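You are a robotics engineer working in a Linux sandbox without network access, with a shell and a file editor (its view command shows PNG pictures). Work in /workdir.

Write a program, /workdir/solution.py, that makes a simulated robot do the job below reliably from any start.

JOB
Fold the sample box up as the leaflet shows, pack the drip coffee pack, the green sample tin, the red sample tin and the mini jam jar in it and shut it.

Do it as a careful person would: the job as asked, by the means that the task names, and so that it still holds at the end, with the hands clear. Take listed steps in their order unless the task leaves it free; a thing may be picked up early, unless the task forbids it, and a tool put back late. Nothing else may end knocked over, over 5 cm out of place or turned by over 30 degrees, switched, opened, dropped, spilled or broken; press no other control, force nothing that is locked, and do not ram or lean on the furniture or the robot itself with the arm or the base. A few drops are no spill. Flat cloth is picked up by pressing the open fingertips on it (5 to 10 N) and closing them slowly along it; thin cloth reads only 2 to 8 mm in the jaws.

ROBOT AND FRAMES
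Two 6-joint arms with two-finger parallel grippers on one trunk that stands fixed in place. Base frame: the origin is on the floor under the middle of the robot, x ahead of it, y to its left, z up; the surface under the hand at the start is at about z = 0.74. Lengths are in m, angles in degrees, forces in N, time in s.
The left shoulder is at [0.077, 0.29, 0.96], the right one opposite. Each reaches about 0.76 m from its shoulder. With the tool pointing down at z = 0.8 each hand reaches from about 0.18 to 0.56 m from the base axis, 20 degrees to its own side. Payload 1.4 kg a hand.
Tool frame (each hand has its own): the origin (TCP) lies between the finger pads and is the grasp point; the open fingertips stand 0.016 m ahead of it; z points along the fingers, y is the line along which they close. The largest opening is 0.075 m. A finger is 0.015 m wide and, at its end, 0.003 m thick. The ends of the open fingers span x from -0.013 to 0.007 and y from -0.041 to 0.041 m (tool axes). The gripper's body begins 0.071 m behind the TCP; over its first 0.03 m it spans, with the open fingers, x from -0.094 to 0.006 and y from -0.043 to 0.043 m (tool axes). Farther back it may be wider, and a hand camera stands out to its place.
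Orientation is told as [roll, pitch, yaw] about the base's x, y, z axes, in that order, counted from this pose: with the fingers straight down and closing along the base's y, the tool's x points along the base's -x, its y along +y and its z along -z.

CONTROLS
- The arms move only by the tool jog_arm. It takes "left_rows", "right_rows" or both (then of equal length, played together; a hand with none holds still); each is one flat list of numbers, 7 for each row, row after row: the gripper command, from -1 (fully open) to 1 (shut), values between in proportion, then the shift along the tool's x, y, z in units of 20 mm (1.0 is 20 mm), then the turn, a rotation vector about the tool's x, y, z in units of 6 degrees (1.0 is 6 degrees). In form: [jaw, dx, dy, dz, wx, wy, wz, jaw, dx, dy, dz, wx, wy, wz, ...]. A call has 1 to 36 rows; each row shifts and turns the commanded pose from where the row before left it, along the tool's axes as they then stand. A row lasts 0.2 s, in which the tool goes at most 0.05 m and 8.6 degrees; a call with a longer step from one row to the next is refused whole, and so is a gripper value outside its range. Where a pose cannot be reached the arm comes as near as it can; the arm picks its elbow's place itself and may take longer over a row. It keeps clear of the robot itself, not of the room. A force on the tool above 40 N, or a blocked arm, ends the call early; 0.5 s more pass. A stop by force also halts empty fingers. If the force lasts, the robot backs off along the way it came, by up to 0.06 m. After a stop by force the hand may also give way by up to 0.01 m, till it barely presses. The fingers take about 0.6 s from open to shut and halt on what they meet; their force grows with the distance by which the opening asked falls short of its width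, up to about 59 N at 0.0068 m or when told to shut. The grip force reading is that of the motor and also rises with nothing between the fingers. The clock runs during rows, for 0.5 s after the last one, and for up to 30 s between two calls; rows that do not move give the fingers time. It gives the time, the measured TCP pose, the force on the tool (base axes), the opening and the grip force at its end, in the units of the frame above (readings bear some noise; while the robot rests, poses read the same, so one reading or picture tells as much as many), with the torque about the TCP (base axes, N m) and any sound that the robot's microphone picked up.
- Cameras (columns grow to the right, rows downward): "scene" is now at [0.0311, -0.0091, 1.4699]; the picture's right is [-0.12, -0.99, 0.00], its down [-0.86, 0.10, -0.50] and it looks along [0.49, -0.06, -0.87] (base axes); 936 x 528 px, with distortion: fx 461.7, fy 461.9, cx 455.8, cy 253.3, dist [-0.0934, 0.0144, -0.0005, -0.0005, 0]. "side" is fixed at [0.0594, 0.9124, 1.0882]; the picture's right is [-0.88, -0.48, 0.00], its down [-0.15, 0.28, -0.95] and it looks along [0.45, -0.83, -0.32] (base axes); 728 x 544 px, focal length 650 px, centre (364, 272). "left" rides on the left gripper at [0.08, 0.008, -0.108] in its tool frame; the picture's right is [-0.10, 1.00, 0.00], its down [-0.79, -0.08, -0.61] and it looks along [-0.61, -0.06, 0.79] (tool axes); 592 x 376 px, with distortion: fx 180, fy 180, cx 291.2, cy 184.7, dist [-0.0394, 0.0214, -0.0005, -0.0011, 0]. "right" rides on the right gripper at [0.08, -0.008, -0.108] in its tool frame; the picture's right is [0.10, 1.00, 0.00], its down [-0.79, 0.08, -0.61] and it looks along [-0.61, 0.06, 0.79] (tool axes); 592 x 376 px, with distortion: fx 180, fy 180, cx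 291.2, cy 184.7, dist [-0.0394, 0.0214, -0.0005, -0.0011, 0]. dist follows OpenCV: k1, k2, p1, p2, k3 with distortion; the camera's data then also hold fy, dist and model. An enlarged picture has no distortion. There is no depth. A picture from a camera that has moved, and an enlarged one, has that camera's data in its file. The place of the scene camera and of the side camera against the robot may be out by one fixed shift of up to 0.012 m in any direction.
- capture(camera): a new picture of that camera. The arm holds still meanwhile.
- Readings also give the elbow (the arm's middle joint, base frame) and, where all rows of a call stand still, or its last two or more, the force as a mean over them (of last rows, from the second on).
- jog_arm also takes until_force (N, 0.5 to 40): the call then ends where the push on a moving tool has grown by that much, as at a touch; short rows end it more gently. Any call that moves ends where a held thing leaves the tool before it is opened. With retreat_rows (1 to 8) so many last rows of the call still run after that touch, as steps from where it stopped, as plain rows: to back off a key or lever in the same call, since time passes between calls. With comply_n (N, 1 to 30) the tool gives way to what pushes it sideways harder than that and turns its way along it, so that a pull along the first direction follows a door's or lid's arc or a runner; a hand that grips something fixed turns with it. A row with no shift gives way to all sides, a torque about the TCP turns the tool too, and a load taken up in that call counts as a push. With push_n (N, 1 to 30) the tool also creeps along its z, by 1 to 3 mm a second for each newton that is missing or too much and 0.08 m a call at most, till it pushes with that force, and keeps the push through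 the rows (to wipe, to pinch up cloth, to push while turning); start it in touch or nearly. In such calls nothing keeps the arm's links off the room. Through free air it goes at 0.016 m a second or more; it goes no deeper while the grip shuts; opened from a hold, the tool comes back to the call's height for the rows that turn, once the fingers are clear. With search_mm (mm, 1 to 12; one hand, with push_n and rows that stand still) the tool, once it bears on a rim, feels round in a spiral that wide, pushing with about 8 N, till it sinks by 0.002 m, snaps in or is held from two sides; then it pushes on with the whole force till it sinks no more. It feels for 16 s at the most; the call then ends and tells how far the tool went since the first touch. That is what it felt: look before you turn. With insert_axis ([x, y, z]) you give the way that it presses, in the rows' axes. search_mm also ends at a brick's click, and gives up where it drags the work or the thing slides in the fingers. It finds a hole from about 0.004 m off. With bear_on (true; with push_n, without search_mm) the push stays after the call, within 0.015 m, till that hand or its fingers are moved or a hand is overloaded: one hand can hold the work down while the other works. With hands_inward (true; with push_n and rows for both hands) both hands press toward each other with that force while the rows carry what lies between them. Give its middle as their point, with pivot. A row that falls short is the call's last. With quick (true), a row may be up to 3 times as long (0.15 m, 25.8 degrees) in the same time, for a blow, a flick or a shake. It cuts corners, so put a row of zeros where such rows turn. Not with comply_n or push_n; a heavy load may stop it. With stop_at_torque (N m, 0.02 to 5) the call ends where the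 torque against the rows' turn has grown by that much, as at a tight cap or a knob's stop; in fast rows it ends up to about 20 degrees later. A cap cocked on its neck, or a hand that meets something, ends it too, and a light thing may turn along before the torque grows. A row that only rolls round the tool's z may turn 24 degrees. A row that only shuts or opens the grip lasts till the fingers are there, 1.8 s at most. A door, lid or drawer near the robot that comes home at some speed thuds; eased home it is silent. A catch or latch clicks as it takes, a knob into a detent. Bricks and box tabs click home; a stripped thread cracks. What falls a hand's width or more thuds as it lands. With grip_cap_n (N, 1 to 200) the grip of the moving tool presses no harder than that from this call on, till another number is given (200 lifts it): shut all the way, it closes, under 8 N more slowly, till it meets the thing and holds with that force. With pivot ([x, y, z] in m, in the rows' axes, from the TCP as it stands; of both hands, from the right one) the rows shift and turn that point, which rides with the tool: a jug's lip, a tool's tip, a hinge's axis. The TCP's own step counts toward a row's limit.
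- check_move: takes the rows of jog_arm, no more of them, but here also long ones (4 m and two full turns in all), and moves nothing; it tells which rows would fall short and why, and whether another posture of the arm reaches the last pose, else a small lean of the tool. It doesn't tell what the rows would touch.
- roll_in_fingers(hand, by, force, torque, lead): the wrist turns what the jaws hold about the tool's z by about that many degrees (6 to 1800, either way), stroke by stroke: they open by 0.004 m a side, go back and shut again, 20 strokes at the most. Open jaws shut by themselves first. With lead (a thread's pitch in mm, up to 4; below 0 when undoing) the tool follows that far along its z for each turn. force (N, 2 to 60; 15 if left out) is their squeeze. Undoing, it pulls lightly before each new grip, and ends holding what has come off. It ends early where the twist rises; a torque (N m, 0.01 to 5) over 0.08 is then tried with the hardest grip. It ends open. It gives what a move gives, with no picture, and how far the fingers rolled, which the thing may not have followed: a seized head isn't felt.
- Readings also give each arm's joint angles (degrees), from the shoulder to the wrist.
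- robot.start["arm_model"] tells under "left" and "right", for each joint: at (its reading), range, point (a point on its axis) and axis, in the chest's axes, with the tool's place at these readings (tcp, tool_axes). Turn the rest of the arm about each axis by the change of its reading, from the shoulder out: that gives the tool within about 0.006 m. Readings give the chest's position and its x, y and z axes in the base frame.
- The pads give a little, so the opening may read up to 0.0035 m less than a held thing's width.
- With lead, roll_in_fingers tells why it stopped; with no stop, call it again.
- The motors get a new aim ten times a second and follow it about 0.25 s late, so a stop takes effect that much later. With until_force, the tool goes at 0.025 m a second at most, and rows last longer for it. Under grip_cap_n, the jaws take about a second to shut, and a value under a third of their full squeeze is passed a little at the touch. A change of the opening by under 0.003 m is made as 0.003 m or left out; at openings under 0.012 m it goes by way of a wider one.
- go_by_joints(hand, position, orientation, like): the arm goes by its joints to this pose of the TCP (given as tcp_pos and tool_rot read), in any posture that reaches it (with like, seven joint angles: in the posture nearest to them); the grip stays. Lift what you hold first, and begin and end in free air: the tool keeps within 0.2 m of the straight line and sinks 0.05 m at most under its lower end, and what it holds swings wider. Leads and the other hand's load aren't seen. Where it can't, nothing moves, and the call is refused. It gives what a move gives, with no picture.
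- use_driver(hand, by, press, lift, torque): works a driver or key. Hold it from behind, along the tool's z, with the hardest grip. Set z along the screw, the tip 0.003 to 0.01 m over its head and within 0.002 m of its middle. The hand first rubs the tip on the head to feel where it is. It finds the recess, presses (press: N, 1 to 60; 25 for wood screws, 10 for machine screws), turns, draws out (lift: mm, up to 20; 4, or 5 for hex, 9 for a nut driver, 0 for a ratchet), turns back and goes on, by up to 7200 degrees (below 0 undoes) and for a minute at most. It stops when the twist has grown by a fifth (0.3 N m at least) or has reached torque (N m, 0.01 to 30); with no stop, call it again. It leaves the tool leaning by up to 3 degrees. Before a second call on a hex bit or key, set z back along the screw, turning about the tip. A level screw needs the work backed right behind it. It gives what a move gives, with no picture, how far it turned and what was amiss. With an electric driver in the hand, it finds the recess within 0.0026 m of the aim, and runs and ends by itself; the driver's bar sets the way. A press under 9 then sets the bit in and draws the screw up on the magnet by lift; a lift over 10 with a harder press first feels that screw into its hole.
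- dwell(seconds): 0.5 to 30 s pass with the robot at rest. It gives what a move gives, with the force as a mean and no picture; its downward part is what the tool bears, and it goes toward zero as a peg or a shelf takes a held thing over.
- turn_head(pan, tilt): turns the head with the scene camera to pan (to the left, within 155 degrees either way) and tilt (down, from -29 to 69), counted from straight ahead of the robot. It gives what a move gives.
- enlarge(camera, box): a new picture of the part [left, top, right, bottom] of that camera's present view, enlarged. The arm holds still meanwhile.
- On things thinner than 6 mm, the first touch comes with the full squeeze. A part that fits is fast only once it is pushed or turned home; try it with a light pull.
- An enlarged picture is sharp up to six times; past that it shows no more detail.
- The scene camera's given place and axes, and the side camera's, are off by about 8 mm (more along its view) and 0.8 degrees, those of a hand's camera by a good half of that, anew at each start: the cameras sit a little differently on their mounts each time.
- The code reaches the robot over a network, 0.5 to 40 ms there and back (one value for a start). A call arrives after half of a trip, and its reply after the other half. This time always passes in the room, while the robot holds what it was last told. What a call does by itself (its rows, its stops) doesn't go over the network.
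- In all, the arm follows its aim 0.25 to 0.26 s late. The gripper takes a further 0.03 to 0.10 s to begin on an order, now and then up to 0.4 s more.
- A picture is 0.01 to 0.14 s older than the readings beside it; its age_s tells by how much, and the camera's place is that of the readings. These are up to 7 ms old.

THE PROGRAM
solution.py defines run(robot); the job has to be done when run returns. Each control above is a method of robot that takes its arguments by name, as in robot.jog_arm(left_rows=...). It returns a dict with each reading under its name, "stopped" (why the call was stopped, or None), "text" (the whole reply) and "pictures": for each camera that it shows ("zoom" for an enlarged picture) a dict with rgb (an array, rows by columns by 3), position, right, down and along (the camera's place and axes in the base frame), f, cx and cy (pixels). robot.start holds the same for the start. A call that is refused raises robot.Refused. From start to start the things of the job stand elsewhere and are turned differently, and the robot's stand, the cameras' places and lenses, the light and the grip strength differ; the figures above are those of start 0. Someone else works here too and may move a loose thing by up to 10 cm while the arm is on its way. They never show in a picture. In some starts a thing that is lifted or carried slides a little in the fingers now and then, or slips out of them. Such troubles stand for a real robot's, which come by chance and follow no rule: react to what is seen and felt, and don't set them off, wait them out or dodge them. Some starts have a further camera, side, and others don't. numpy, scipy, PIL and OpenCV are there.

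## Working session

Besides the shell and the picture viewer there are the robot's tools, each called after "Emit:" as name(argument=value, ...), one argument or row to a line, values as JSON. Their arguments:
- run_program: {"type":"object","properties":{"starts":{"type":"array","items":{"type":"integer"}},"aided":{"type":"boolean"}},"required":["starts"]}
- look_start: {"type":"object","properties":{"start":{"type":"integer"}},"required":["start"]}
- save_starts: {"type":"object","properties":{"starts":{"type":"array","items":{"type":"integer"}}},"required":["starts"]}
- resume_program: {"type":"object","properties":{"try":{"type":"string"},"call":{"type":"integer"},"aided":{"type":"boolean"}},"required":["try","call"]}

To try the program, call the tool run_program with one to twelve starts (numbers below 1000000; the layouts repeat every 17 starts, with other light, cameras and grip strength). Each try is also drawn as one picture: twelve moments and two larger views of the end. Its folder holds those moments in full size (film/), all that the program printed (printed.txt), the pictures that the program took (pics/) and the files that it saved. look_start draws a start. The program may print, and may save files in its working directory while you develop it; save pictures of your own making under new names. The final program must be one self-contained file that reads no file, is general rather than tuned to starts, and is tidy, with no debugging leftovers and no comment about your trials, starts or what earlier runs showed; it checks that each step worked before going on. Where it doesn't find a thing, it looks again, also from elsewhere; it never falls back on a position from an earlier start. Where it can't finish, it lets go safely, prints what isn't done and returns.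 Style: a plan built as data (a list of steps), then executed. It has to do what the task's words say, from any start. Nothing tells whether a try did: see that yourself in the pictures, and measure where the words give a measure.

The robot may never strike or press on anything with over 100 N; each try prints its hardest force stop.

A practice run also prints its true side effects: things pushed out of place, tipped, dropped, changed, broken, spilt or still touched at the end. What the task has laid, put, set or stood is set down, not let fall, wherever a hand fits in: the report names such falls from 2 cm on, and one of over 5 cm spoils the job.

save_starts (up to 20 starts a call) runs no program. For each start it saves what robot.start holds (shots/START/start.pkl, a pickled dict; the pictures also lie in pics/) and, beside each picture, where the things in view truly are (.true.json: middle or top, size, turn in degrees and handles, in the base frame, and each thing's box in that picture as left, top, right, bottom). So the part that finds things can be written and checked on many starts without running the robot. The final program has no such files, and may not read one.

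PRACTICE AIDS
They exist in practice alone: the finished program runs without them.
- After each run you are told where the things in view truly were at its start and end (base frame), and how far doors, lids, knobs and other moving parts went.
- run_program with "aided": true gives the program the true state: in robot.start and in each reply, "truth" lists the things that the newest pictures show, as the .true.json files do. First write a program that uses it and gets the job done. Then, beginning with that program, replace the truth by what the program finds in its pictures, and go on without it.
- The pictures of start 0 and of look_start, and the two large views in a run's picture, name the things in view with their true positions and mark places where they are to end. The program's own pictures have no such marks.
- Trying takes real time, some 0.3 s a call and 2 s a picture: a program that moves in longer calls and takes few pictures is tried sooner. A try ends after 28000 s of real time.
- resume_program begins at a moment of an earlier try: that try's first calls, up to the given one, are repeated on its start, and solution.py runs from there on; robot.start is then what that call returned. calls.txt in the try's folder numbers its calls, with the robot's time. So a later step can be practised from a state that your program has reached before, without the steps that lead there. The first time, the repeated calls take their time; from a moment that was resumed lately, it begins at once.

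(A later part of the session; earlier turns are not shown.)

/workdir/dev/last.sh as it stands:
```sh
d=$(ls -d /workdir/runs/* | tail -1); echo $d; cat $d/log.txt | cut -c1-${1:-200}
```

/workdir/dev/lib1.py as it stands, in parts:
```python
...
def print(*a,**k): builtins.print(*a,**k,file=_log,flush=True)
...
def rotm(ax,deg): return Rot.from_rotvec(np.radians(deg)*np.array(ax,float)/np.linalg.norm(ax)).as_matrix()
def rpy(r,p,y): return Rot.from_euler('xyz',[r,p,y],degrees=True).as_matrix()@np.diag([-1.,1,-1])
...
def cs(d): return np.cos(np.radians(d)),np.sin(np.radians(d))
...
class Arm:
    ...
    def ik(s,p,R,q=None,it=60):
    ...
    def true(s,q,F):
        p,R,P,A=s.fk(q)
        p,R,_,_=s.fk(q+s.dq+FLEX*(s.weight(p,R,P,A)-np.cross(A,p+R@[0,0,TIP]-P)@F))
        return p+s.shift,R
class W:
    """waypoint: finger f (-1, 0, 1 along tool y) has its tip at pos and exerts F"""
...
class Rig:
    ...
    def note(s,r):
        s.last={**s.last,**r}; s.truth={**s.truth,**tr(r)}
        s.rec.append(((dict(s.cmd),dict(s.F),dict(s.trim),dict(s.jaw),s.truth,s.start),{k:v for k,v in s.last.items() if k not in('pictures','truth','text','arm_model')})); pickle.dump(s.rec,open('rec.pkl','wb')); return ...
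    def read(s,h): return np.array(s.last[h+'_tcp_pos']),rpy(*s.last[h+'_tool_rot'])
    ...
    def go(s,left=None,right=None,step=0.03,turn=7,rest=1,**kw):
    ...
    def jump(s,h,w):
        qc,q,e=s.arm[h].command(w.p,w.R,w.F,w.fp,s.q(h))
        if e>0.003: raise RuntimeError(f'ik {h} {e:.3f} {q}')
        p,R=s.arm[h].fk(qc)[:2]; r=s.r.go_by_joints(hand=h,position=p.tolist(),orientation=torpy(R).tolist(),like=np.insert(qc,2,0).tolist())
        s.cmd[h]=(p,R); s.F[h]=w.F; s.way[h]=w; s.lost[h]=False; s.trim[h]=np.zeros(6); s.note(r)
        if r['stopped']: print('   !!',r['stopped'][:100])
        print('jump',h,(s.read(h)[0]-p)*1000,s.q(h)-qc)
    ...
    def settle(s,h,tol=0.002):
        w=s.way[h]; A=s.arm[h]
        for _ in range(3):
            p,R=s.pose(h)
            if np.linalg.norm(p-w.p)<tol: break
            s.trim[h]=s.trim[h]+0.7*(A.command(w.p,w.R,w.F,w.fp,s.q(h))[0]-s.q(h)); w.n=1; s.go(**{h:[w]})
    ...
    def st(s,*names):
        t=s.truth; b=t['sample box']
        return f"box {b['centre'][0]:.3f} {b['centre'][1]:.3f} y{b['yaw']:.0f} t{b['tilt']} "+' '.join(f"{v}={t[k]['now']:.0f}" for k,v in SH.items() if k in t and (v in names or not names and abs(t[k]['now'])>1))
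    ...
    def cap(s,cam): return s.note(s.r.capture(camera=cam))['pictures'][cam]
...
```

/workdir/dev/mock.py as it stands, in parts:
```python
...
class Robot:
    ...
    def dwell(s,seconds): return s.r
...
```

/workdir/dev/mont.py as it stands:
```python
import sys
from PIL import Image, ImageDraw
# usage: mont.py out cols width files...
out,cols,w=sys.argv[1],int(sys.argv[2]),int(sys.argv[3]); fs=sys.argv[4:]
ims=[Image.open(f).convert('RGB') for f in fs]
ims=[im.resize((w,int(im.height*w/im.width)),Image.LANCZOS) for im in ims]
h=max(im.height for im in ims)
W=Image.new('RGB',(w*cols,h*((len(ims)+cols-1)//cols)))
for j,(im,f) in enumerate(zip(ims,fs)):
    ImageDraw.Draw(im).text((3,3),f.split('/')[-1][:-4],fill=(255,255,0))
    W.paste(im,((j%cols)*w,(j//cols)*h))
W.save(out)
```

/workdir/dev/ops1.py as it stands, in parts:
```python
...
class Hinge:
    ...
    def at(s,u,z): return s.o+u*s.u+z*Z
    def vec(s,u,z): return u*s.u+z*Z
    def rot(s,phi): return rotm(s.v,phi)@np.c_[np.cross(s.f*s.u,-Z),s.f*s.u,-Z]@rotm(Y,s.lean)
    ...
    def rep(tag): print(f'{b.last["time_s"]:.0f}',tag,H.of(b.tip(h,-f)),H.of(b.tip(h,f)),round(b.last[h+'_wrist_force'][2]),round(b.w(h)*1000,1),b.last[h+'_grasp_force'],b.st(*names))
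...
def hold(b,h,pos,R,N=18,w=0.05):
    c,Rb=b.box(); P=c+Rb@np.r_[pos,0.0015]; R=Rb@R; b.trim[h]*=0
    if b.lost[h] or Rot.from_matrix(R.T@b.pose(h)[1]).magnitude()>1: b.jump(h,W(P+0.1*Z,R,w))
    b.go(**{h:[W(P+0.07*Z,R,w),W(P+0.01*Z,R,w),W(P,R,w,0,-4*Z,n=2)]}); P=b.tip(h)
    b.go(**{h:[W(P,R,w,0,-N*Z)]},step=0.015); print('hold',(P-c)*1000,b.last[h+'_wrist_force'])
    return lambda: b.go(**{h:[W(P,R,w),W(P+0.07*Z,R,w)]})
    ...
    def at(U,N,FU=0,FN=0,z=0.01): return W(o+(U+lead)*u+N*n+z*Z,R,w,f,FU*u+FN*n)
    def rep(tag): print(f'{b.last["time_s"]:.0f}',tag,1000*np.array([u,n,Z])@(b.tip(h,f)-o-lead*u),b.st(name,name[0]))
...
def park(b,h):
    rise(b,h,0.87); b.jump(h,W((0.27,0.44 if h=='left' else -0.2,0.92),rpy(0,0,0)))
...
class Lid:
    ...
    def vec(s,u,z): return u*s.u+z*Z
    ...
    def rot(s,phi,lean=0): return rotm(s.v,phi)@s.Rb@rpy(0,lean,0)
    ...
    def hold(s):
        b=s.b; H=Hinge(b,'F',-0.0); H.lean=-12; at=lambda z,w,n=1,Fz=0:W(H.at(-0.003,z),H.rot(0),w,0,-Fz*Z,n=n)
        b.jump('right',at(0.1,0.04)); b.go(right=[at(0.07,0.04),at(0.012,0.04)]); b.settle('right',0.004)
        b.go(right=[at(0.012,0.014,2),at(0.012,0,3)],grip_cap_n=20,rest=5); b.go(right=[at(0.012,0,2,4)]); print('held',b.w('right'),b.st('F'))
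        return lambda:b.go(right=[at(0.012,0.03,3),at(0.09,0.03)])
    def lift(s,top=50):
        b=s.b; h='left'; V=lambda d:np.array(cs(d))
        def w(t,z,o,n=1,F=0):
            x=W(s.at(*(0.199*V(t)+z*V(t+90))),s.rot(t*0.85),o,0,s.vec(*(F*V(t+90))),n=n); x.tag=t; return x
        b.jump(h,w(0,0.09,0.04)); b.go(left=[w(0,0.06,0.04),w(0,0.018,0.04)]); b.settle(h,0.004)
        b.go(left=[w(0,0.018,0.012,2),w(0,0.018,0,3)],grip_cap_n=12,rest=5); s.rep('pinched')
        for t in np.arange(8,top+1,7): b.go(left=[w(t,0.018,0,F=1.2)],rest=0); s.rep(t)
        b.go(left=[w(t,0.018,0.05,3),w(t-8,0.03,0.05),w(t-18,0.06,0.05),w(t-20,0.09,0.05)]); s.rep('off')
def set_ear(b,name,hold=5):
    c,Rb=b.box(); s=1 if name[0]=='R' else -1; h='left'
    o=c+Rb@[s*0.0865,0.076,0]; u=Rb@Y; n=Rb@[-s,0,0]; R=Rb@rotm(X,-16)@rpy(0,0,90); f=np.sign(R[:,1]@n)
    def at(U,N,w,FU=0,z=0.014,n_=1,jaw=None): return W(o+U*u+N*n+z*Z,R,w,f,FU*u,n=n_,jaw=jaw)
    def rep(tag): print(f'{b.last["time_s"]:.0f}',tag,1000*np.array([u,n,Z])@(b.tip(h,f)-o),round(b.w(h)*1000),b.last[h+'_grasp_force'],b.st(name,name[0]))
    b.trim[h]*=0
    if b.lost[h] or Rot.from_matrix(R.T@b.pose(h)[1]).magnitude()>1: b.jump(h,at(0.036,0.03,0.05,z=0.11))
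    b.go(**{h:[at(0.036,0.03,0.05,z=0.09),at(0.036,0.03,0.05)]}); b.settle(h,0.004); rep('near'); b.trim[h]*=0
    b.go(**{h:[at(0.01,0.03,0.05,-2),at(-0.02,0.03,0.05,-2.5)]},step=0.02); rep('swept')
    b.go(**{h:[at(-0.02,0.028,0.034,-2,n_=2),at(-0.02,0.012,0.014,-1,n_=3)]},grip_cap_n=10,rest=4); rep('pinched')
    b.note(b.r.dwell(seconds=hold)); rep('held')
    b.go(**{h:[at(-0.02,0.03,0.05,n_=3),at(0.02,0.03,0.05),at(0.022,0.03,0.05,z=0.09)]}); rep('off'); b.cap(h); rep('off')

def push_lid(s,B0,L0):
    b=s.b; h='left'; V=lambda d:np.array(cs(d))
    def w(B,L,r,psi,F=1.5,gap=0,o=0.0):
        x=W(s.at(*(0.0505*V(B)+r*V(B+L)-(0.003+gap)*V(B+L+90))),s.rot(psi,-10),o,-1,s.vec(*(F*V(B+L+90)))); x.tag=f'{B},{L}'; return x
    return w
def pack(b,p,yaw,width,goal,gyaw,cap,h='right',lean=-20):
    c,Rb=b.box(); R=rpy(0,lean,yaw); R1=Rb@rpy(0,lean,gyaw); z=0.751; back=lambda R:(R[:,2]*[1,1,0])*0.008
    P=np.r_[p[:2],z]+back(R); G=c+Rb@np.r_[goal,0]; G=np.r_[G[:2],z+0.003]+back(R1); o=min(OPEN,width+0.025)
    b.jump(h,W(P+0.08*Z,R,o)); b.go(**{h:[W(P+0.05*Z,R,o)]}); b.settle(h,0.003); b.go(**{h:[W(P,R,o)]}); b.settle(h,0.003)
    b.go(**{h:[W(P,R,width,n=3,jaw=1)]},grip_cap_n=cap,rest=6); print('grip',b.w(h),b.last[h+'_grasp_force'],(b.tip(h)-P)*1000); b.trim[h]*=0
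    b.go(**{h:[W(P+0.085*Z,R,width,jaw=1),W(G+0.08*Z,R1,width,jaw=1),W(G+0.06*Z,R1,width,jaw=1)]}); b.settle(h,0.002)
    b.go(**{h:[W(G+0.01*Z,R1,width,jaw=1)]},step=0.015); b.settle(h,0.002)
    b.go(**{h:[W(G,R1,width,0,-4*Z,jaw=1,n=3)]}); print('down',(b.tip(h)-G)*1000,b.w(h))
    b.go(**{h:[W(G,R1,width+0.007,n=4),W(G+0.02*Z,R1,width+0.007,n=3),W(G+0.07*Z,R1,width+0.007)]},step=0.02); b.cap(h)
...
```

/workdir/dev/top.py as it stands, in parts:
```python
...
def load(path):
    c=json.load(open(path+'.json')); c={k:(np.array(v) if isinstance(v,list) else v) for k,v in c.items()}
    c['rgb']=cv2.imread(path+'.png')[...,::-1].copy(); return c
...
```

Emit:
run_program(
  starts=[12],
  aided=true,
)

```text
start 12: the program ran to its end; ended at 4 s after 97 calls; force stops 0; side effects: none; picture: runs/076_start12/film.png
truly, at the start (base frame, m): sample box middle [0.353, 0.104, 0.741], turned 1.0 degrees; drip coffee pack middle [0.291, -0.306, 0.754], turned -16.0 degrees; sample box inside top [0.353, 0.105, 0.743], turned 1.0 degrees; sample tin middle [0.35, -0.15, 0.754], turned 6.0 degrees; sample tin middle [0.428, -0.322, 0.754], turned -27.0 degrees; mini jam jar middle [0.236, -0.138, 0.757], turned -81.0 degrees; sample box left front ear middle [0.244, -0.004, 0.741], turned to -0.0 degrees (shut 90.0, open 0.0); sample box left side middle [0.242, 0.101, 0.741], turned to 0.0 degrees (shut 90.0, open 0.0); sample box front wall middle [0.356, -0.001, 0.741], turned to -0.0 degrees (shut 90.0, open 0.0); sample box wall top middle [0.356, -0.029, 0.741], turned to -0.0 degrees (shut 90.0, open 0.0); sample box inner wall middle [0.357, -0.057, 0.741], turned to -0.0 degrees (shut 90.0, open 0.0); sample box left back ear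 middle [0.24, 0.205, 0.741], turned to 0.0 degrees (shut 90.0, open 0.0); sample box back wall middle [0.351, 0.208, 0.741], turned to -0.0 degrees (shut 90.0, open 0.0); sample box right front ear middle [0.467, 0.001, 0.741], turned to -0.0 degrees (shut 90.0, open 0.0); sample box right side middle [0.465, 0.106, 0.741], turned to 0.0 degrees (shut 90.0, open 0.0); sample box right back ear middle [0.463, 0.21, 0.741], turned to 0.0 degrees (shut 90.0, open 0.0)
truly, at the end (base frame, m): sample box middle [0.353, 0.104, 0.741], turned 1.0 degrees; drip coffee pack middle [0.291, -0.306, 0.754], turned -16.0 degrees; sample box inside top [0.353, 0.105, 0.743], turned 1.0 degrees; sample tin middle [0.35, -0.15, 0.754], turned 6.0 degrees; sample tin middle [0.428, -0.322, 0.754], turned -27.0 degrees; mini jam jar middle [0.236, -0.138, 0.757], turned -81.0 degrees; sample box lid flap middle [0.347, 0.401, 0.741], turned to 0.0 degrees (shut 90.0, open 0.0); sample box left lid wing middle [0.248, 0.308, 0.741], turned to 0.0 degrees (shut 90.0, open 0.0); sample box lid middle [0.349, 0.307, 0.741], turned to 0.0 degrees (shut 90.0, open 0.0); sample box right lid wing middle [0.45, 0.312, 0.741], turned to 0.0 degrees (shut 90.0, open 0.0); sample box left back ear middle [0.24, 0.205, 0.741], turned to 0.0 degrees (shut 90.0, open 0.0); sample box back wall middle [0.351, 0.208, 0.741], turned to -0.0 degrees (shut 90.0, open 0.0); sample box inner wall middle [0.357, -0.057, 0.741], turned to -0.0 degrees (shut 90.0, open 0.0); sample box right back ear middle [0.463, 0.21, 0.741], turned to 0.0 degrees (shut 90.0, open 0.0); sample box wall top middle [0.356, -0.029, 0.741], turned to -0.0 degrees (shut 90.0, open 0.0); sample box left side middle [0.242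, 0.101, 0.741], turned to 0.0 degrees (shut 90.0, open 0.0)
truly, parts that move: sample box left front ear turns from 90 (shut) to 0 (open) degrees: -0 at the start, -0 to -0 on the way, -0 at the end; sample box left side turns from 90 (shut) to 0 (open) degrees: 0 at the start, 0 to 0 on the way, 0 at the end; sample box front wall turns from 90 (shut) to 0 (open) degrees: -0 at the start, -0 to -0 on the way, -0 at the end; sample box wall top turns from 90 (shut) to 0 (open) degrees: -0 at the start, -0 to -0 on the way, -0 at the end; sample box inner wall turns from 90 (shut) to 0 (open) degrees: -0 at the start, -0 to -0 on the way, -0 at the end; sample box left back ear turns from 90 (shut) to 0 (open) degrees: 0 at the start, 0 to 0 on the way, 0 at the end; sample box back wall turns from 90 (shut) to 0 (open) degrees: -0 at the start, -0 to -0 on the way, -0 at the end; sample box right front ear turns from 90 (shut) to 0 (open) degrees: -0 at the start, -0 to -0 on the way, -0 at the end
```

```bash
cd /workdir; python3 - <<'E'
import pickle,glob,re
o=pickle.load(open(sorted(glob.glob('runs/*/chk.pkl'))[-1],'rb'))
print(o[2][3][:900])
for i in range(0,len(o),8):
    s=''
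    for lean,yaw,P,t in o[i:i+8]:
        m=re.search(r'row (\d+)',t); k=int(m.group(1)) if m else None
        s+=f' {yaw}/{P[1][2]}:'+(f'{P[k-1][0]:.2f}{"b" if "body" in t[:200] else "?"}' if k else 'ok')
    print(P[0][1],lean,s)
E
```

```text
right hand would fall short: row 7, 8, 9, 10, 11, 12, 13, 14 (row 7: the arm would meet the robot's body; short by 0.023 m and 0.0 degrees; no clear posture reaches the last pose from here)
-0.32 -30  -60/0.75:0.24b -60/0.71:0.24b 0/0.75:0.30b 0/0.71:0.30b 60/0.75:0.22b 60/0.71:0.22b 100/0.75:0.30? 100/0.71:0.30?
-0.32 -15  -60/0.75:0.24b -60/0.71:0.24b 0/0.75:0.28b 0/0.71:0.28b 60/0.75:0.22b 60/0.71:0.22b 100/0.75:0.22b 100/0.71:0.22b
-0.32 0  -60/0.75:0.20b -60/0.71:0.22b 0/0.75:0.20b 0/0.71:0.26b 60/0.75:0.20b 60/0.71:0.20b 100/0.75:0.22b 100/0.71:0.22b
-0.32 15  -60/0.75:0.20b -60/0.71:0.20b 0/0.75:ok 0/0.71:0.20b 60/0.75:0.20b 60/0.71:0.18b 100/0.75:0.24b 100/0.71:0.20b
-0.15 -30  -60/0.75:0.24b -60/0.71:0.24b 0/0.75:0.30b 0/0.71:0.30b 60/0.75:0.22b 60/0.71:0.22b 100/0.75:0.22b 100/0.71:0.22b
-0.15 -15  -60/0.75:0.24b -60/0.71:0.24b 0/0.75:0.28b 0/0.71:0.28b 60/0.75:0.22b 60/0.71:0.22b 100/0.75:0.22b 100/0.71:0.22b
-0.15 0  -60/0.75:0.20b -60/0.71:0.22b 0/0.75:0.16b 0/0.71:0.26b 60/0.75:0.20b 60/0.71:0.20b 100/0.75:0.22b 100/0.71:0.22b
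-0.15 15  -60/0.75:0.20b -60/0.71:0.20b 0/0.75:ok 0/0.71:0.20b 60/0.75:0.20b 60/0.71:0.18b 100/0.75:0.24b 100/0.71:0.20b
0.0 -30  -60/0.75:0.32? -60/0.71:0.32? 0/0.75:0.30b 0/0.71:0.30b 60/0.75:0.22b 60/0.71:0.22b 100/0.75:0.22b 100/0.71:0.22b
0.0 -15  -60/0.75:0.24? -60/0.71:0.24? 0/0.75:0.28b 0/0.71:0.28b 60/0.75:0.22b 60/0.71:0.22b 100/0.75:0.22b 100/0.71:0.22b
0.0 0  -60/0.75:0.20b -60/0.71:0.22b 0/0.75:0.16b 0/0.71:0.26b 60/0.75:0.20b 60/0.71:0.20b 100/0.75:0.22b 100/0.71:0.22b
0.0 15  -60/0.75:0.20b -60/0.71:0.20b 0/0.75:0.40? 0/0.71:0.40? 60/0.75:0.40? 60/0.71:0.40? 100/0.75:0.40? 100/0.71:0.40?
```

```bash
cd /workdir; python3 - <<'E'
import json,glob
for s in range(17):
    T={}
    for f in glob.glob(f'shots/{s}/pics/*.true.json'):
        for t in json.load(open(f))['things']:
            if t['name'] in('sample box','drip coffee pack','sample tin','mini jam jar'): T[(t['name'][-4:],round(t['centre'][0],2),round(t['centre'][1],2))]=t['yaw']
    print(s,' '.join(f"{k[0]}({k[1]:.2f},{k[2]:.2f}{','+str(int(v)) if k[0] in(' box','pack') else ''})" for k,v in sorted(T.items())))
E
cat dev/top.py
```

```text
0  box(0.39,0.19,11)  jar(0.46,-0.12)  tin(0.53,-0.03)  tin(0.67,-0.14) pack(0.44,-0.24,178)
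1  box(0.36,0.08,9)  jar(0.28,-0.16)  tin(0.38,-0.23)  tin(0.54,-0.18) pack(0.27,-0.27,-153)
2  box(0.48,0.12,-27)  jar(0.40,-0.20)  tin(0.36,-0.12)  tin(0.62,-0.12) pack(0.49,-0.30,61)
3  box(0.41,0.13,39)  jar(0.43,-0.26)  tin(0.27,-0.31)  tin(0.35,-0.12) pack(0.54,-0.16,20)
4  box(0.44,0.28,-3)  jar(0.39,-0.04)  tin(0.42,-0.19)  tin(0.54,-0.02) pack(0.33,-0.19,-93)
5  box(0.43,0.02,-19)  jar(0.40,-0.29)  tin(0.31,-0.24)  tin(0.65,-0.17) pack(0.54,-0.23,-85)
6  box(0.42,0.24,14)  jar(0.56,0.02)  tin(0.27,-0.03)  tin(0.42,-0.15) pack(0.33,-0.21,-99)
7  box(0.46,0.29,-2)  jar(0.53,0.05)  tin(0.41,-0.07)  tin(0.53,-0.03) pack(0.44,-0.17,165)
8  box(0.48,0.07,38)  jar(0.61,-0.14)  tin(0.38,-0.14)  tin(0.45,-0.22) pack(0.27,-0.02,20)
9  box(0.49,0.19,43)  jar(0.45,-0.10)  tin(0.36,0.02)  tin(0.57,-0.14) pack(0.31,-0.10,128)
10  box(0.38,0.13,-17)  jar(0.33,-0.14)  tin(0.47,-0.28)  tin(0.55,-0.17) pack(0.33,-0.27,-36)
11  box(0.37,0.20,-3)  jar(0.29,-0.15)  tin(0.51,-0.14)  tin(0.58,-0.03) pack(0.46,-0.04,95)
12  box(0.35,0.10,1)  jar(0.24,-0.14)  tin(0.35,-0.15)  tin(0.43,-0.32) pack(0.29,-0.31,-16)
13  box(0.50,0.28,21)  jar(0.54,0.05)  tin(0.31,0.03)  tin(0.46,-0.03) pack(0.33,-0.08,-89)
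14  box(0.34,0.30,21)  jar(0.29,0.01)  tin(0.48,-0.15)  tin(0.54,0.09) pack(0.38,-0.08,174)
15  box(0.38,0.22,26)  jar(0.36,-0.16)  tin(0.55,0.00)  tin(0.65,-0.12) pack(0.45,-0.05,31)
16  box(0.33,0.20,-4)  jar(0.55,0.05)  tin(0.38,-0.06)  tin(0.52,-0.17) pack(0.34,-0.14,-177)
import numpy as np,cv2,pickle,json
def proj(c,P):
    d=np.asarray(P,float)-c['position']; z=d@np.array(c['along']); x=d@np.array(c['right'])/z; y=d@np.array(c['down'])/z
    if 'dist' in c:
        k1,k2,p1,p2,k3=c['dist']; r=x*x+y*y; g=1+k1*r+k2*r*r+k3*r**3
        x,y=x*g+2*p1*x*y+p2*(r+2*x*x), y*g+p1*(r+2*y*y)+2*p2*x*y
    return np.stack([c['cx']+c['f']*x,c['cy']+c.get('fy',c['f'])*y],-1)
def top(c,z=0.74,x=(0.0,0.95),y=(-0.6,0.8),res=0.003):
    X,Y=np.meshgrid(np.arange(x[1],x[0],-res),np.arange(y[1],y[0],-res),indexing='ij')
    uv=proj(c,np.stack([X,Y,0*X+z],-1)).astype(np.float32)
    im=cv2.remap(c['rgb'],uv[...,0],uv[...,1],cv2.INTER_LINEAR)
    return im
def load(path):
    c=json.load(open(path+'.json')); c={k:(np.array(v) if isinstance(v,list) else v) for k,v in c.items()}
    c['rgb']=cv2.imread(path+'.png')[...,::-1].copy(); return c
if __name__=='__main__':
    ims=[]
    for i in range(17):
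        c=pickle.load(open(f'shots/{i}/start.pkl','rb'))['pictures']['scene']
        im=top(c).copy()
        for x in np.arange(0,0.95,0.1): cv2.line(im,(0,int((0.95-x)/0.003)),(999,int((0.95-x)/0.003)),(255,255,0) if abs(x-0.5)<.01 else (0,160,200),1)
        for y in np.arange(-0.6,0.8,0.1): cv2.line(im,(int((0.8-y)/0.003),0),(int((0.8-y)/0.003),999),(255,255,0) if abs(y)<.01 else (0,160,200),1)
        cv2.putText(im,str(i),(5,25),0,0.9,(255,0,0),2); ims.append(im)
    ims+=[0*im]*3
    cv2.imwrite('m.png',np.vstack([np.hstack(ims[k*4:k*4+4]) for k in range(5)])[...,::-1])
```

```bash
cd /workdir; python3 dev/top.py
```

```text
(no output)
```

View /workdir/m.png

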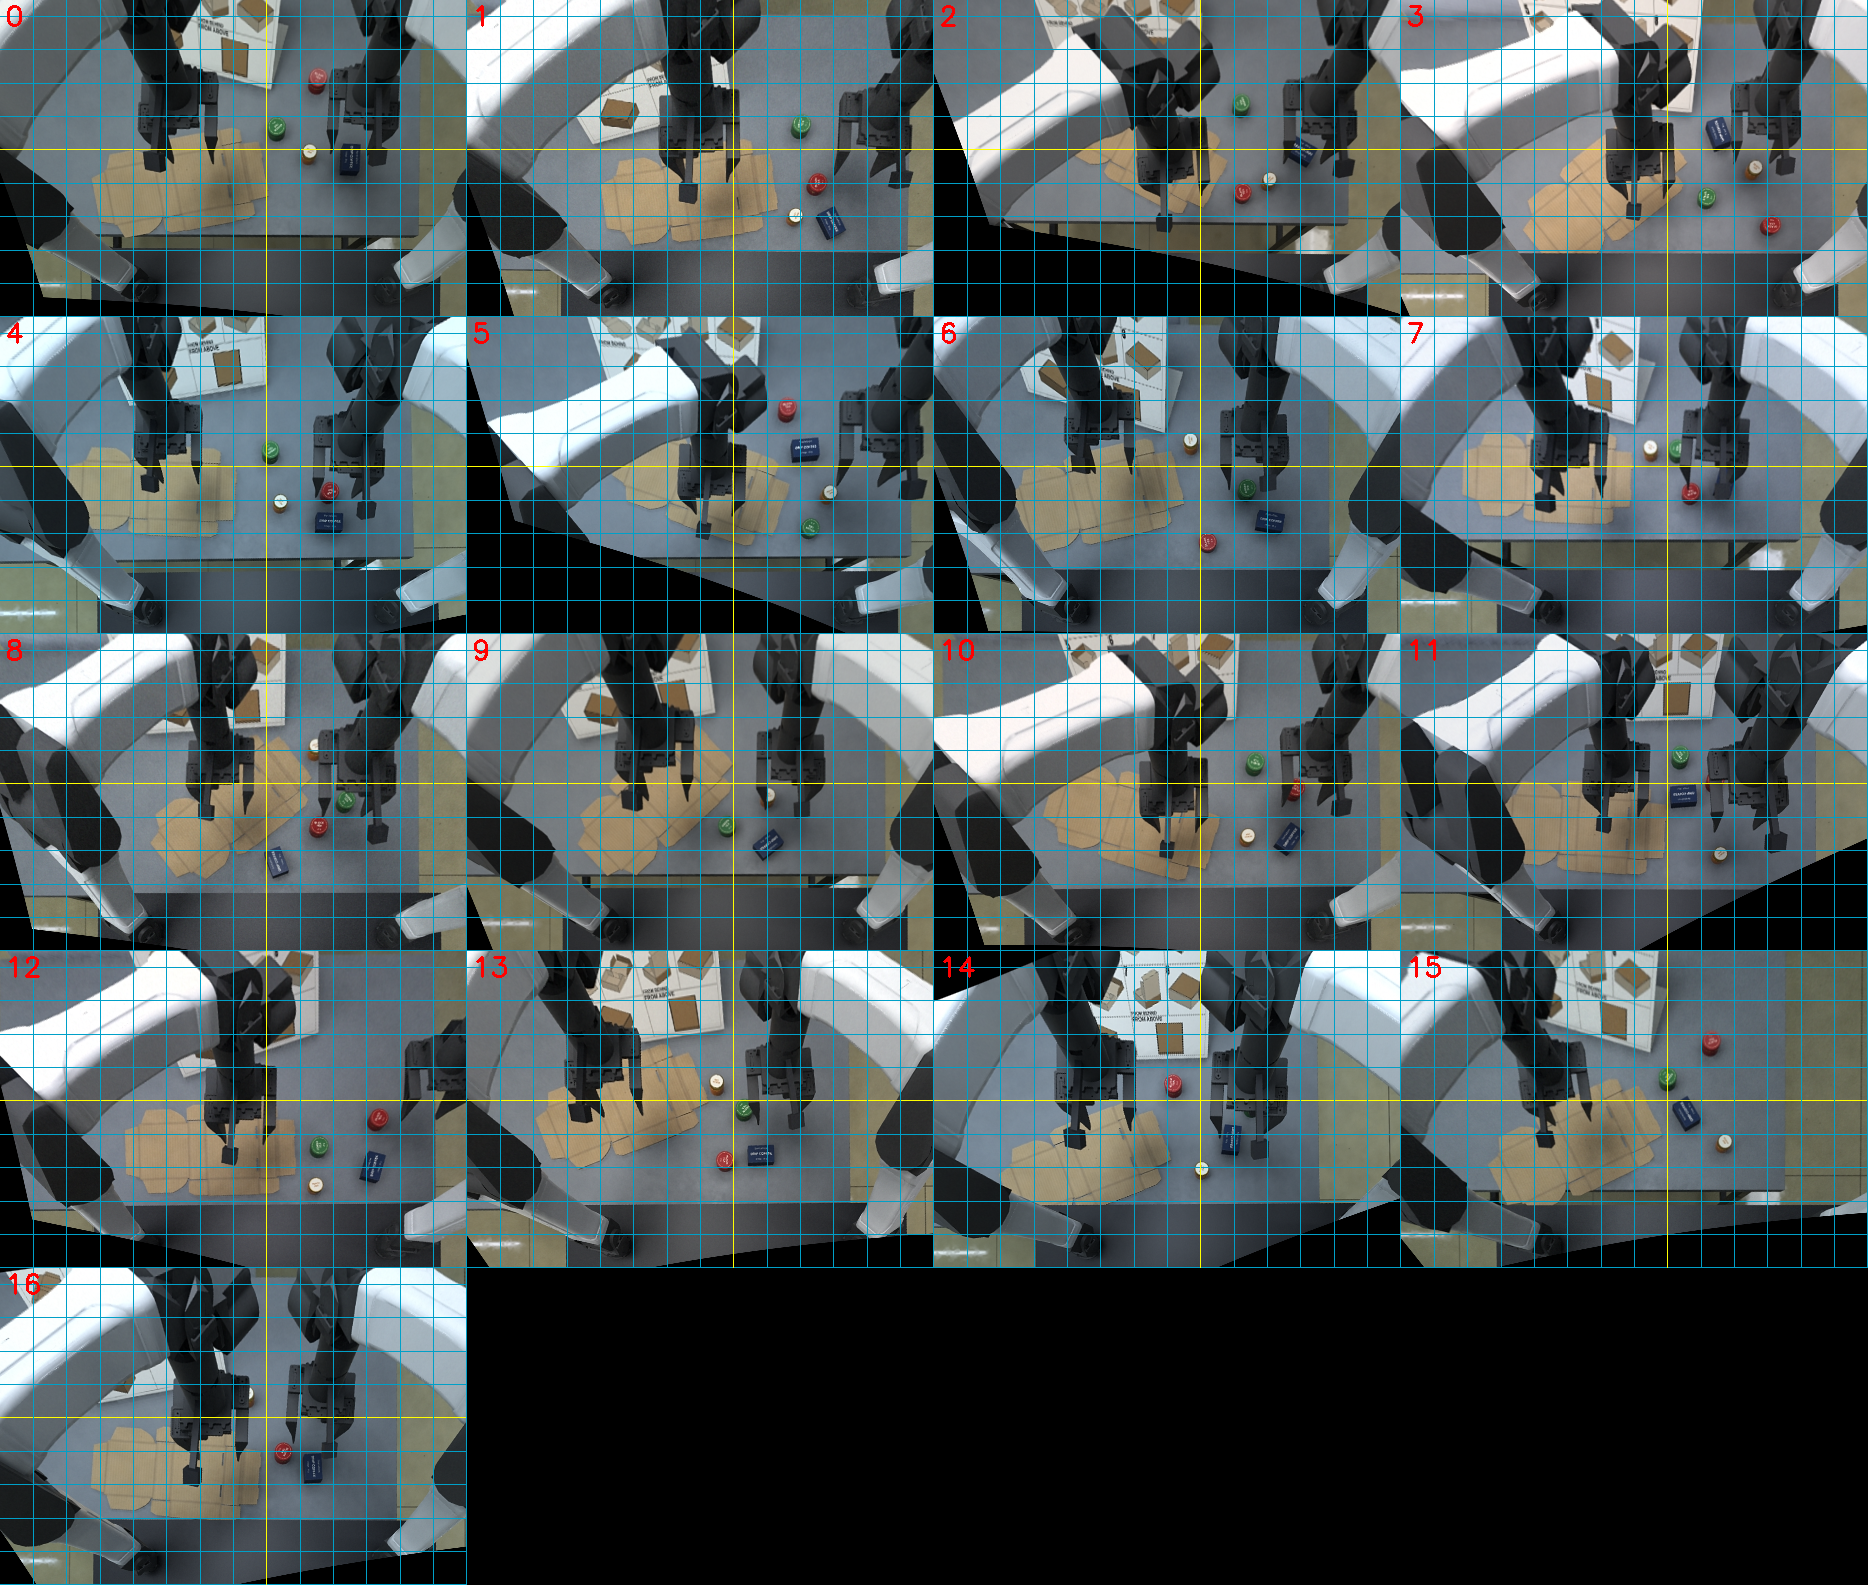

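```bash
cd /workdir; python3 - <<'E'
s=open('dev/ops1.py').read()
a=s.index("    def lift(s,top=50):"); e=s.index("def set_ear")
s=s[:a]+'''    def lift(s,t0=0,top=74):
        b=s.b; h='left'; V=lambda d:np.array(cs(d))
        def w(t,z,o,n=1,F=0):
            x=W(s.at(*(np.interp(t,[0,30,80],[0.199,0.197,0.19])*V(t)+z*V(t+90))),s.rot(min(t,0.5*t+28),-min(28,t*0.6)),o,0,s.vec(*(F*V(t+90))),n=n); x.tag=t; return x
        b.jump(h,w(t0,0.09,0.05)); b.go(left=[w(t0,0.06,0.05),w(t0,0.018,0.05)]); b.settle(h,0.004)
        b.go(left=[w(t0,0.018,0.012,2),w(t0,0.018,0,3)],grip_cap_n=12,rest=5); s.rep('pinched')
        for t in np.linspace(t0,top,8)[1:].round(): b.go(left=[w(t,0.018,0,F=1.2)],rest=0); s.rep(t)
        b.note(b.r.dwell(seconds=3)); b.cap('scene'); s.rep('held')
        b.go(left=[w(t-12,0.018,0),w(t-24,0.018,0),w(t-32,0.018,0),w(t-32,0.018,0.06,3),w(t-36,0.05,0.06),w(t-36,0.09,0.06)]); s.rep('off')
    def push(s,way):
        b=s.b; h='left'; V=lambda d:np.array(cs(d))
        def w(B,L,r,psi,F=1.5,gap=0,lean=-15):
            x=W(s.at(*(0.0505*V(B)+r*V(B+L)-(0.003+gap)*V(B+L+90))),s.rot(psi,lean),0,0,s.vec(*(F*V(B+L+90)))); x.tag=f'{B},{L}'; return x
        return w
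'''+s[e:]
s=s[:s.index("def push_lid")]+s[s.index("def pack("):]
open('dev/ops1.py','w').write(s)
E
cat > /tmp/body.py <<'E'
def run(robot):
    b=Rig(robot,'/workdir/runs/021_start12/cal.pkl')
    pack(b,(0.291,-0.306),-16,0.05,(-0.034,0.035),0,8,lean=-3)
    pack(b,(0.236,-0.138),80,0.043,(0.036,-0.024),90,15,lean=-10)
    b.cap('scene'); s=Lid(b); s.hold(); s.lift(11)
    park(b,'left'); b.cap('scene'); b.cap('side'); print(b.st())
E
cat dev/lib1.py dev/ops1.py /tmp/body.py > solution.py; tail -1 runs/075_start12/calls.txt
```

```text
429 721.0 s capture
```

Emit:
resume_program(
  try="075_start12",
  call=429,
  aided=true,
)

```text
start 12: the program ran to its end; ended at 791 s after 45 calls; force stops 0; side effects: sb box front is still touched; sb box inner is still touched; picture: runs/077_start12/film.png
truly, at the start (base frame, m): sample box middle [0.353, 0.104, 0.741], turned 1.0 degrees; drip coffee pack middle [0.291, -0.306, 0.754], turned -16.0 degrees; sample box inside top [0.353, 0.105, 0.743], turned 1.0 degrees; sample tin middle [0.35, -0.15, 0.754], turned 6.0 degrees; sample tin middle [0.428, -0.322, 0.754], turned -27.0 degrees; mini jam jar middle [0.236, -0.138, 0.757], turned -81.0 degrees; sample box left front ear middle [0.244, -0.004, 0.741], turned to -0.0 degrees (shut 90.0, open 0.0); sample box left side middle [0.242, 0.101, 0.741], turned to 0.0 degrees (shut 90.0, open 0.0); sample box front wall middle [0.356, -0.001, 0.741], turned to -0.0 degrees (shut 90.0, open 0.0); sample box wall top middle [0.356, -0.029, 0.741], turned to -0.0 degrees (shut 90.0, open 0.0); sample box inner wall middle [0.357, -0.057, 0.741], turned to -0.0 degrees (shut 90.0, open 0.0); sample box left back ear middle [0.24,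 0.205, 0.741], turned to 0.0 degrees (shut 90.0, open 0.0); sample box back wall middle [0.351, 0.208, 0.741], turned to -0.0 degrees (shut 90.0, open 0.0); sample box right front ear middle [0.467, 0.001, 0.741], turned to -0.0 degrees (shut 90.0, open 0.0); sample box right side middle [0.465, 0.106, 0.741], turned to 0.0 degrees (shut 90.0, open 0.0); sample box right back ear middle [0.463, 0.21, 0.741], turned to 0.0 degrees (shut 90.0, open 0.0)
truly, at the end (base frame, m): sample box middle [0.391, 0.065, 0.741], turned -18.0 degrees; drip coffee pack middle [0.367, 0.103, 0.757], turned -19.0 degrees; sample box inside top [0.391, 0.066, 0.743], turned -18.0 degrees; sample tin middle [0.433, 0.077, 0.758], turned 17.0 degrees; sample tin middle [0.343, 0.044, 0.758], turned 14.0 degrees; mini jam jar middle [0.412, 0.027, 0.76], turned -90.0 degrees; sample box front wall middle [0.366, -0.01, 0.767], turned to 89.6 degrees (shut 90.0, open 0.0); sample box inner wall middle [0.368, -0.004, 0.768], turned to 99.5 degrees (shut 90.0, open 0.0); sample box wall top middle [0.367, -0.007, 0.792], turned to 81.0 degrees (shut 90.0, open 0.0); sample box left front ear middle [0.312, 0.011, 0.767], turned to 89.6 degrees (shut 90.0, open 0.0); sample box left side middle [0.308, 0.092, 0.767], turned to 89.9 degrees (shut 90.0, open 0.0); sample box right side middle [0.473, 0.037, 0.767], turned to 88.8 degrees (shut 90.0, open 0.0); sample box left back ear middle [0.358, 0.153, 0.767], turned to 93.4 degrees (shut 90.0, open 0.0); sample box right back ear middle [0.47, 0.116, 0.767], turned to 94.3 degrees (shut 90.0, open 0.0); sample box back wall middle [0.423, 0.164, 0.744], turned to 4.9 degrees (shut 90.0, open 0.0); sample box left lid wing middle [0.374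, 0.276, 0.79], turned to 90.5 degrees (shut 90.0, open 0.0)
truly, parts that move: sample box left front ear turns from 90 (shut) to 0 (open) degrees: -0 at the start, -0 to 89.6 on the way, 89.6 at the end; sample box left side turns from 90 (shut) to 0 (open) degrees: 0 at the start, 0 to 90 on the way, 89.9 at the end; sample box front wall turns from 90 (shut) to 0 (open) degrees: -0 at the start, -0 to 90.3 on the way, 89.6 at the end; sample box wall top turns from 90 (shut) to 0 (open) degrees: -0 at the start, -0 to 81 on the way, 81 at the end; sample box inner wall turns from 90 (shut) to 0 (open) degrees: -0 at the start, -0 to 99.7 on the way, 99.5 at the end; sample box left back ear turns from 90 (shut) to 0 (open) degrees: 0 at the start, 0 to 103.1 on the way, 93.4 at the end; sample box back wall turns from 90 (shut) to 0 (open) degrees: -0 at the start, -1.3 to 4.9 on the way, 4.9 at the end; sample box right front ear turns from 90 (shut) to 0 (open) degrees: -0 at the start, -0 to -0 on the way, -0 at the end
```

```bash
cd /workdir; sh dev/last.sh 190 | grep -v "^jump" | head -70
```

```text
/workdir/runs/077_start12
resumed /workdir/runs/075_start12/rec.pkl (0.10000000000002274, 75)
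grip 0.0494 7.9 [-2.1  0.9 -0.9]
down [-2.4 -2.5  0.9] 0.0494
grip 0.0422 16.1 [ 0.2 -0.1 -1.9]
down [-3.3 -2.7 -2.6] 0.0422
held 0.0088 box 0.391 0.064 y-19 t0 F=90
777 pinched [192.  57.] [190.  56.] [0. 0.] 2 0.391 0.064 y-19 t0 L=90 R=89 LBe=93 RBe=94 B=-0 Lid=15 Fl=86 LW=90 RW=83
778 20.0 [180.  83.] [177.  82.] [-1. -2.] 3 0.391 0.065 y-18 t0 L=90 R=89 LBe=93 RBe=94 B=-0 Lid=23 Fl=84 LW=90 RW=83
779 29.0 [164. 110.] [162. 108.] [-1. -2.] 3 0.391 0.065 y-18 t0 L=90 R=89 LBe=93 RBe=94 B=-0 Lid=30 Fl=82 LW=90 RW=83
780 38.0 [143. 132.] [140. 130.] [-1. -4.] 3 0.391 0.065 y-18 t0 L=90 R=89 LBe=93 RBe=94 B=-0 Lid=37 Fl=80 LW=90 RW=83
781 47.0 [118. 151.] [116. 149.] [-3. -5.] 3 0.391 0.065 y-18 t0 L=90 R=89 LBe=93 RBe=94 B=-0 Lid=44 Fl=78 LW=90 RW=83
782 56.0 [ 93. 169.] [ 91. 167.] [-1. -2.] 3 0.391 0.065 y-18 t1 L=90 R=89 LBe=93 RBe=94 B=-0 Lid=47 Fl=77 LW=90 RW=83
   !! row 2 (row 2: the arm would meet the other arm; short by 0.015 m and 2.0 degrees)
783 65.0 [ 81. 175.] [ 79. 172.] [15. -9.] 3 0.391 0.065 y-18 t1 L=90 R=89 LBe=93 RBe=94 B=-0 Lid=48 Fl=75 LW=90 RW=83
   !! row 1 (row 1: the arm would meet the other arm; short by 0.025 m and 4.0 degrees)
784 74.0 [ 81. 175.] [ 79. 172.] [ 45. -14.] 3 0.391 0.065 y-18 t1 L=90 R=89 LBe=93 RBe=94 B=-0 Lid=48 Fl=75 LW=90 RW=83
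787 held [ 80. 175.] [ 78. 172.] [ 44. -14.] 3 0.391 0.065 y-18 t1 L=90 R=89 LBe=93 RBe=94 B=-0 Lid=48 Fl=75 LW=90 RW=83
   !! row 1 (row 1: the arm would meet the other arm; short by 0.007 m and 2.0 degrees)
788 off [ 80. 175.] [ 78. 172.] [-20. -18.] 3 0.391 0.065 y-18 t1 L=90 R=89 LBe=93 RBe=94 B=-0 Lid=48 Fl=75 LW=90 RW=83
   !! row 1 (row 1: the arm would meet the other arm; short by 0.022 m and 0.0 degrees)
box 0.391 0.065 y-18 t0 L=90 R=89 LFe=90 RFe=90 LBe=93 RBe=94 F=90 T=81 I=100 B=5 Lid=15 Fl=77 LW=90 RW=83
```

```bash
cd /workdir; cat > /tmp/body.py <<'E'
def run(robot):
    b=Rig(robot,'/workdir/runs/021_start12/cal.pkl'); s=Lid(b); h='left'; w=s.push(None)
    b.jump(h,W(s.at(0.24,0.08),s.rot(-50,-15),0.004))
    b.go(left=[W(s.at(0.22,0.03),s.rot(-50,-15),0),w(5,15,0.12,-50,0,0.022)]); s.rep('under')
    for v in [(10,22,.118,-50,1.5,.012),(15,32,.118,-50,1.7,.004),(25,40,.118,-50,1.9),(40,42,.118,-50,2),(55,42,.115,-50,2),(70,42,.112,-45,2),(83,42,.11,-40,2)]:
        b.go(left=[w(*v)],rest=1); b.cap('scene'); s.rep(v[:2])
    b.cap('side')
E
cat dev/lib1.py dev/ops1.py /tmp/body.py > solution.py; tail -1 runs/077_start12/calls.txt
```

```text
474 791.0 s capture
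```

Emit:
resume_program(
  try="077_start12",
  call=474,
  aided=true,
)

```text
start 12: the program crashed; ended at 791 s after 0 calls; force stops 0; side effects: sb box front is still touched; sb box inner is still touched; picture: runs/078_start12/film.png
truly, at the start (base frame, m): sample box middle [0.353, 0.104, 0.741], turned 1.0 degrees; drip coffee pack middle [0.291, -0.306, 0.754], turned -16.0 degrees; sample box inside top [0.353, 0.105, 0.743], turned 1.0 degrees; sample tin middle [0.35, -0.15, 0.754], turned 6.0 degrees; sample tin middle [0.428, -0.322, 0.754], turned -27.0 degrees; mini jam jar middle [0.236, -0.138, 0.757], turned -81.0 degrees; sample box left front ear middle [0.244, -0.004, 0.741], turned to -0.0 degrees (shut 90.0, open 0.0); sample box left side middle [0.242, 0.101, 0.741], turned to 0.0 degrees (shut 90.0, open 0.0); sample box front wall middle [0.356, -0.001, 0.741], turned to -0.0 degrees (shut 90.0, open 0.0); sample box wall top middle [0.356, -0.029, 0.741], turned to -0.0 degrees (shut 90.0, open 0.0); sample box inner wall middle [0.357, -0.057, 0.741], turned to -0.0 degrees (shut 90.0, open 0.0); sample box left back ear middle [0.24, 0.205, 0.741], turned to 0.0 degrees (shut 90.0, open 0.0); sample box back wall middle [0.351, 0.208, 0.741], turned to -0.0 degrees (shut 90.0, open 0.0); sample box right front ear middle [0.467, 0.001, 0.741], turned to -0.0 degrees (shut 90.0, open 0.0); sample box right side middle [0.465, 0.106, 0.741], turned to 0.0 degrees (shut 90.0, open 0.0); sample box right back ear middle [0.463, 0.21, 0.741], turned to 0.0 degrees (shut 90.0, open 0.0)
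truly, at the end (base frame, m): sample box middle [0.391, 0.065, 0.741], turned -18.0 degrees; drip coffee pack middle [0.367, 0.103, 0.757], turned -19.0 degrees; sample box inside top [0.391, 0.066, 0.743], turned -18.0 degrees; sample tin middle [0.433, 0.077, 0.758], turned 17.0 degrees; sample tin middle [0.343, 0.044, 0.758], turned 14.0 degrees; mini jam jar middle [0.412, 0.027, 0.76], turned -90.0 degrees; sample box front wall middle [0.366, -0.01, 0.767], turned to 89.6 degrees (shut 90.0, open 0.0); sample box inner wall middle [0.368, -0.004, 0.768], turned to 99.5 degrees (shut 90.0, open 0.0); sample box wall top middle [0.367, -0.007, 0.792], turned to 81.0 degrees (shut 90.0, open 0.0); sample box left front ear middle [0.312, 0.011, 0.767], turned to 89.6 degrees (shut 90.0, open 0.0); sample box left side middle [0.308, 0.092, 0.767], turned to 89.9 degrees (shut 90.0, open 0.0); sample box right side middle [0.473, 0.037, 0.767], turned to 88.8 degrees (shut 90.0, open 0.0); sample box left back ear middle [0.358, 0.153, 0.767], turned to 93.4 degrees (shut 90.0, open 0.0); sample box right back ear middle [0.47, 0.116, 0.767], turned to 94.3 degrees (shut 90.0, open 0.0); sample box back wall middle [0.423, 0.164, 0.744], turned to 4.9 degrees (shut 90.0, open 0.0); sample box left lid wing middle [0.374, 0.276, 0.79], turned to 90.5 degrees (shut 90.0, open 0.0)
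truly, parts that move: sample box left front ear turns from 90 (shut) to 0 (open) degrees: -0 at the start, -0 to 89.6 on the way, 89.6 at the end; sample box left side turns from 90 (shut) to 0 (open) degrees: 0 at the start, 0 to 89.9 on the way, 89.9 at the end; sample box front wall turns from 90 (shut) to 0 (open) degrees: -0 at the start, -0 to 90.3 on the way, 89.6 at the end; sample box wall top turns from 90 (shut) to 0 (open) degrees: -0 at the start, -0 to 81 on the way, 81 at the end; sample box inner wall turns from 90 (shut) to 0 (open) degrees: -0 at the start, -0 to 99.5 on the way, 99.5 at the end; sample box left back ear turns from 90 (shut) to 0 (open) degrees: 0 at the start, 0 to 102.9 on the way, 93.4 at the end; sample box back wall turns from 90 (shut) to 0 (open) degrees: -0 at the start, -0 to 4.9 on the way, 4.9 at the end; sample box right front ear turns from 90 (shut) to 0 (open) degrees: -0 at the start, -0 to -0 on the way, -0 at the end
Traceback (most recent call last):
  File "solution.py", line 327, in run
    b.jump(h,W(s.at(0.24,0.08),s.rot(-50,-15),0.004))
    ~~~~~~^^^^^^^^^^^^^^^^^^^^^^^^^^^^^^^^^^^^^^^^^^^
  File "solution.py", line 105, in jump
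    if e>0.003: raise RuntimeError(f'ik {h} {e:.3f} {q}')
                ^^^^^^^^^^^^^^^^^^^^^^^^^^^^^^^^^^^^^^^^^
RuntimeError: ik left 0.068 [-24.3  85.6  10.   88.   43.8 -46.5]
```

```bash
cd /workdir; sh dev/last.sh 190 | grep -v "^jump" | head -70; python3 dev/mont.py m.png 3 480 $(ls $(ls -d runs/* | tail -1)/pics/*.png | tail -6)
```

```text
/workdir/runs/078_start12
resumed /workdir/runs/077_start12/rec.pkl (0.0, 43)
```

View /workdir/m.png

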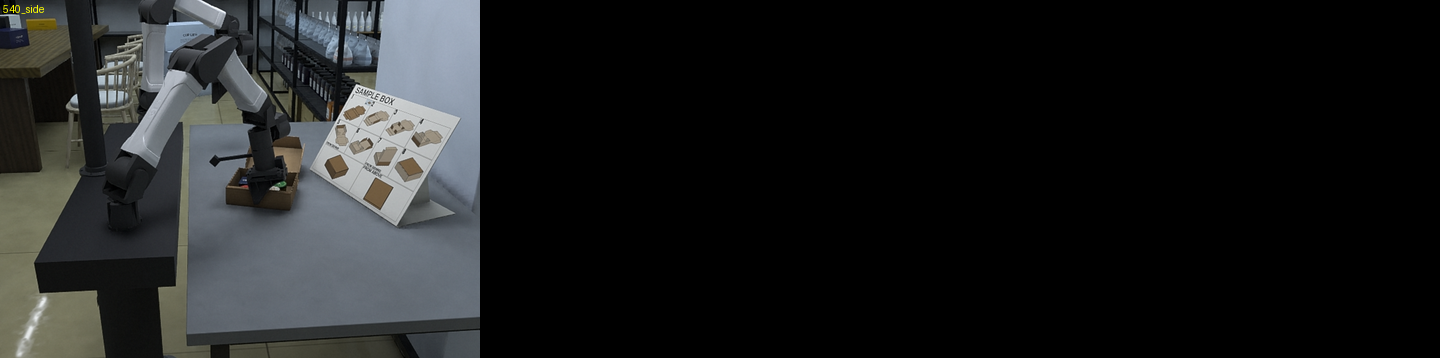

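```bash
cd /workdir; cat > dev/k.py <<'E'
import os; os.chdir('/tmp')
exec(open('/workdir/dev/lib1.py').read()); del print
st=pickle.load(open('/workdir/shots/12/start.pkl','rb')); A={h:Arm(st,h) for h in HANDS}
def ok(h,tip,R):
    w=W(tip,R); best=None
    for q0 in (None,[0,60,60,40,90,0],[0,60,60,40,90,90],[0,60,60,40,90,-90]):
        q,e=A[h].ik(w.p,R,q0)
        if best is None or e<best[1]-1e-4: best=q,e
    q,e=best
    return -round(e*1000) if e>1e-3 else round(min((q-A[h].lim[:,0]).min(),(A[h].lim[:,1]-q).min()))
E
python3 - <<'E'
exec(open('/workdir/dev/k.py').read())
print(A['left'].lim)
for c,yaw in (((0.391,0.065),-18),((0.39,0.08),0),((0.40,0.14),0)):
  Rb=rotm(Z,yaw); o=np.r_[c,0.7415]+Rb@[0,0.079,0]; u=Rb@Y; v=np.cross(u,Z); print(c,yaw)
  for lean in (-15,-30,-45):
    print(lean,[ok('left',o+a*u+z*Z,rotm(v,psi)@Rb@rpy(0,lean,0)) for a,z,psi in [(.24,.08,-45),(.22,.03,-45),(.165,.02,-45),(.13,.1,-45),(.05,.16,-45),(-.03,.16,-45),(-.08,.13,-35),(-.11,.1,-25),(-.11,.055,-20),(-.11,.055,0)]])
E
```

```text
[[-148.  173.]
 [ -88.  118.]
 [   2.  175.]
 [ -88.   88.]
 [   2.  178.]
 [-118.  118.]]
(0.391, 0.065) -18
-15 [-72, 8, 26, 23, 29, 42, 55, 60, 66, 54]
-30 [26, 36, 36, 36, 39, 45, 51, 52, 50, 59]
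-45 [29, 29, 31, 34, 41, 36, 34, 36, 35, 43]
(0.39, 0.08) 0
-15 [27, 40, 41, 41, 43, 48, 57, 63, 62, 52]
-30 [36, 36, 37, 39, 40, 37, 41, 47, 47, 62]
-45 [30, 31, 29, 25, 23, 23, 28, 35, 35, 49]
(0.4, 0.14) 0
-15 [13, 25, 39, 34, 39, 44, 58, 60, 58, 56]
-30 [36, 36, 36, 36, 40, 41, 40, 43, 42, 53]
-45 [29, 29, 31, 34, 30, 24, 25, 29, 28, 39]
```

```bash
cd /workdir; sed -i 's/def w(B,L,r,psi,F=1.5,gap=0,lean=-15)/def w(B,L,r,psi,F=1.5,gap=0,lean=-28)/' dev/ops1.py; sed -i 's/s.rot(-50,-15)/s.rot(-45,-28)/g; s/,-50,/,-45,/g' /tmp/body.py
cat dev/lib1.py dev/ops1.py /tmp/body.py > solution.py
```

```text
(no output)
```

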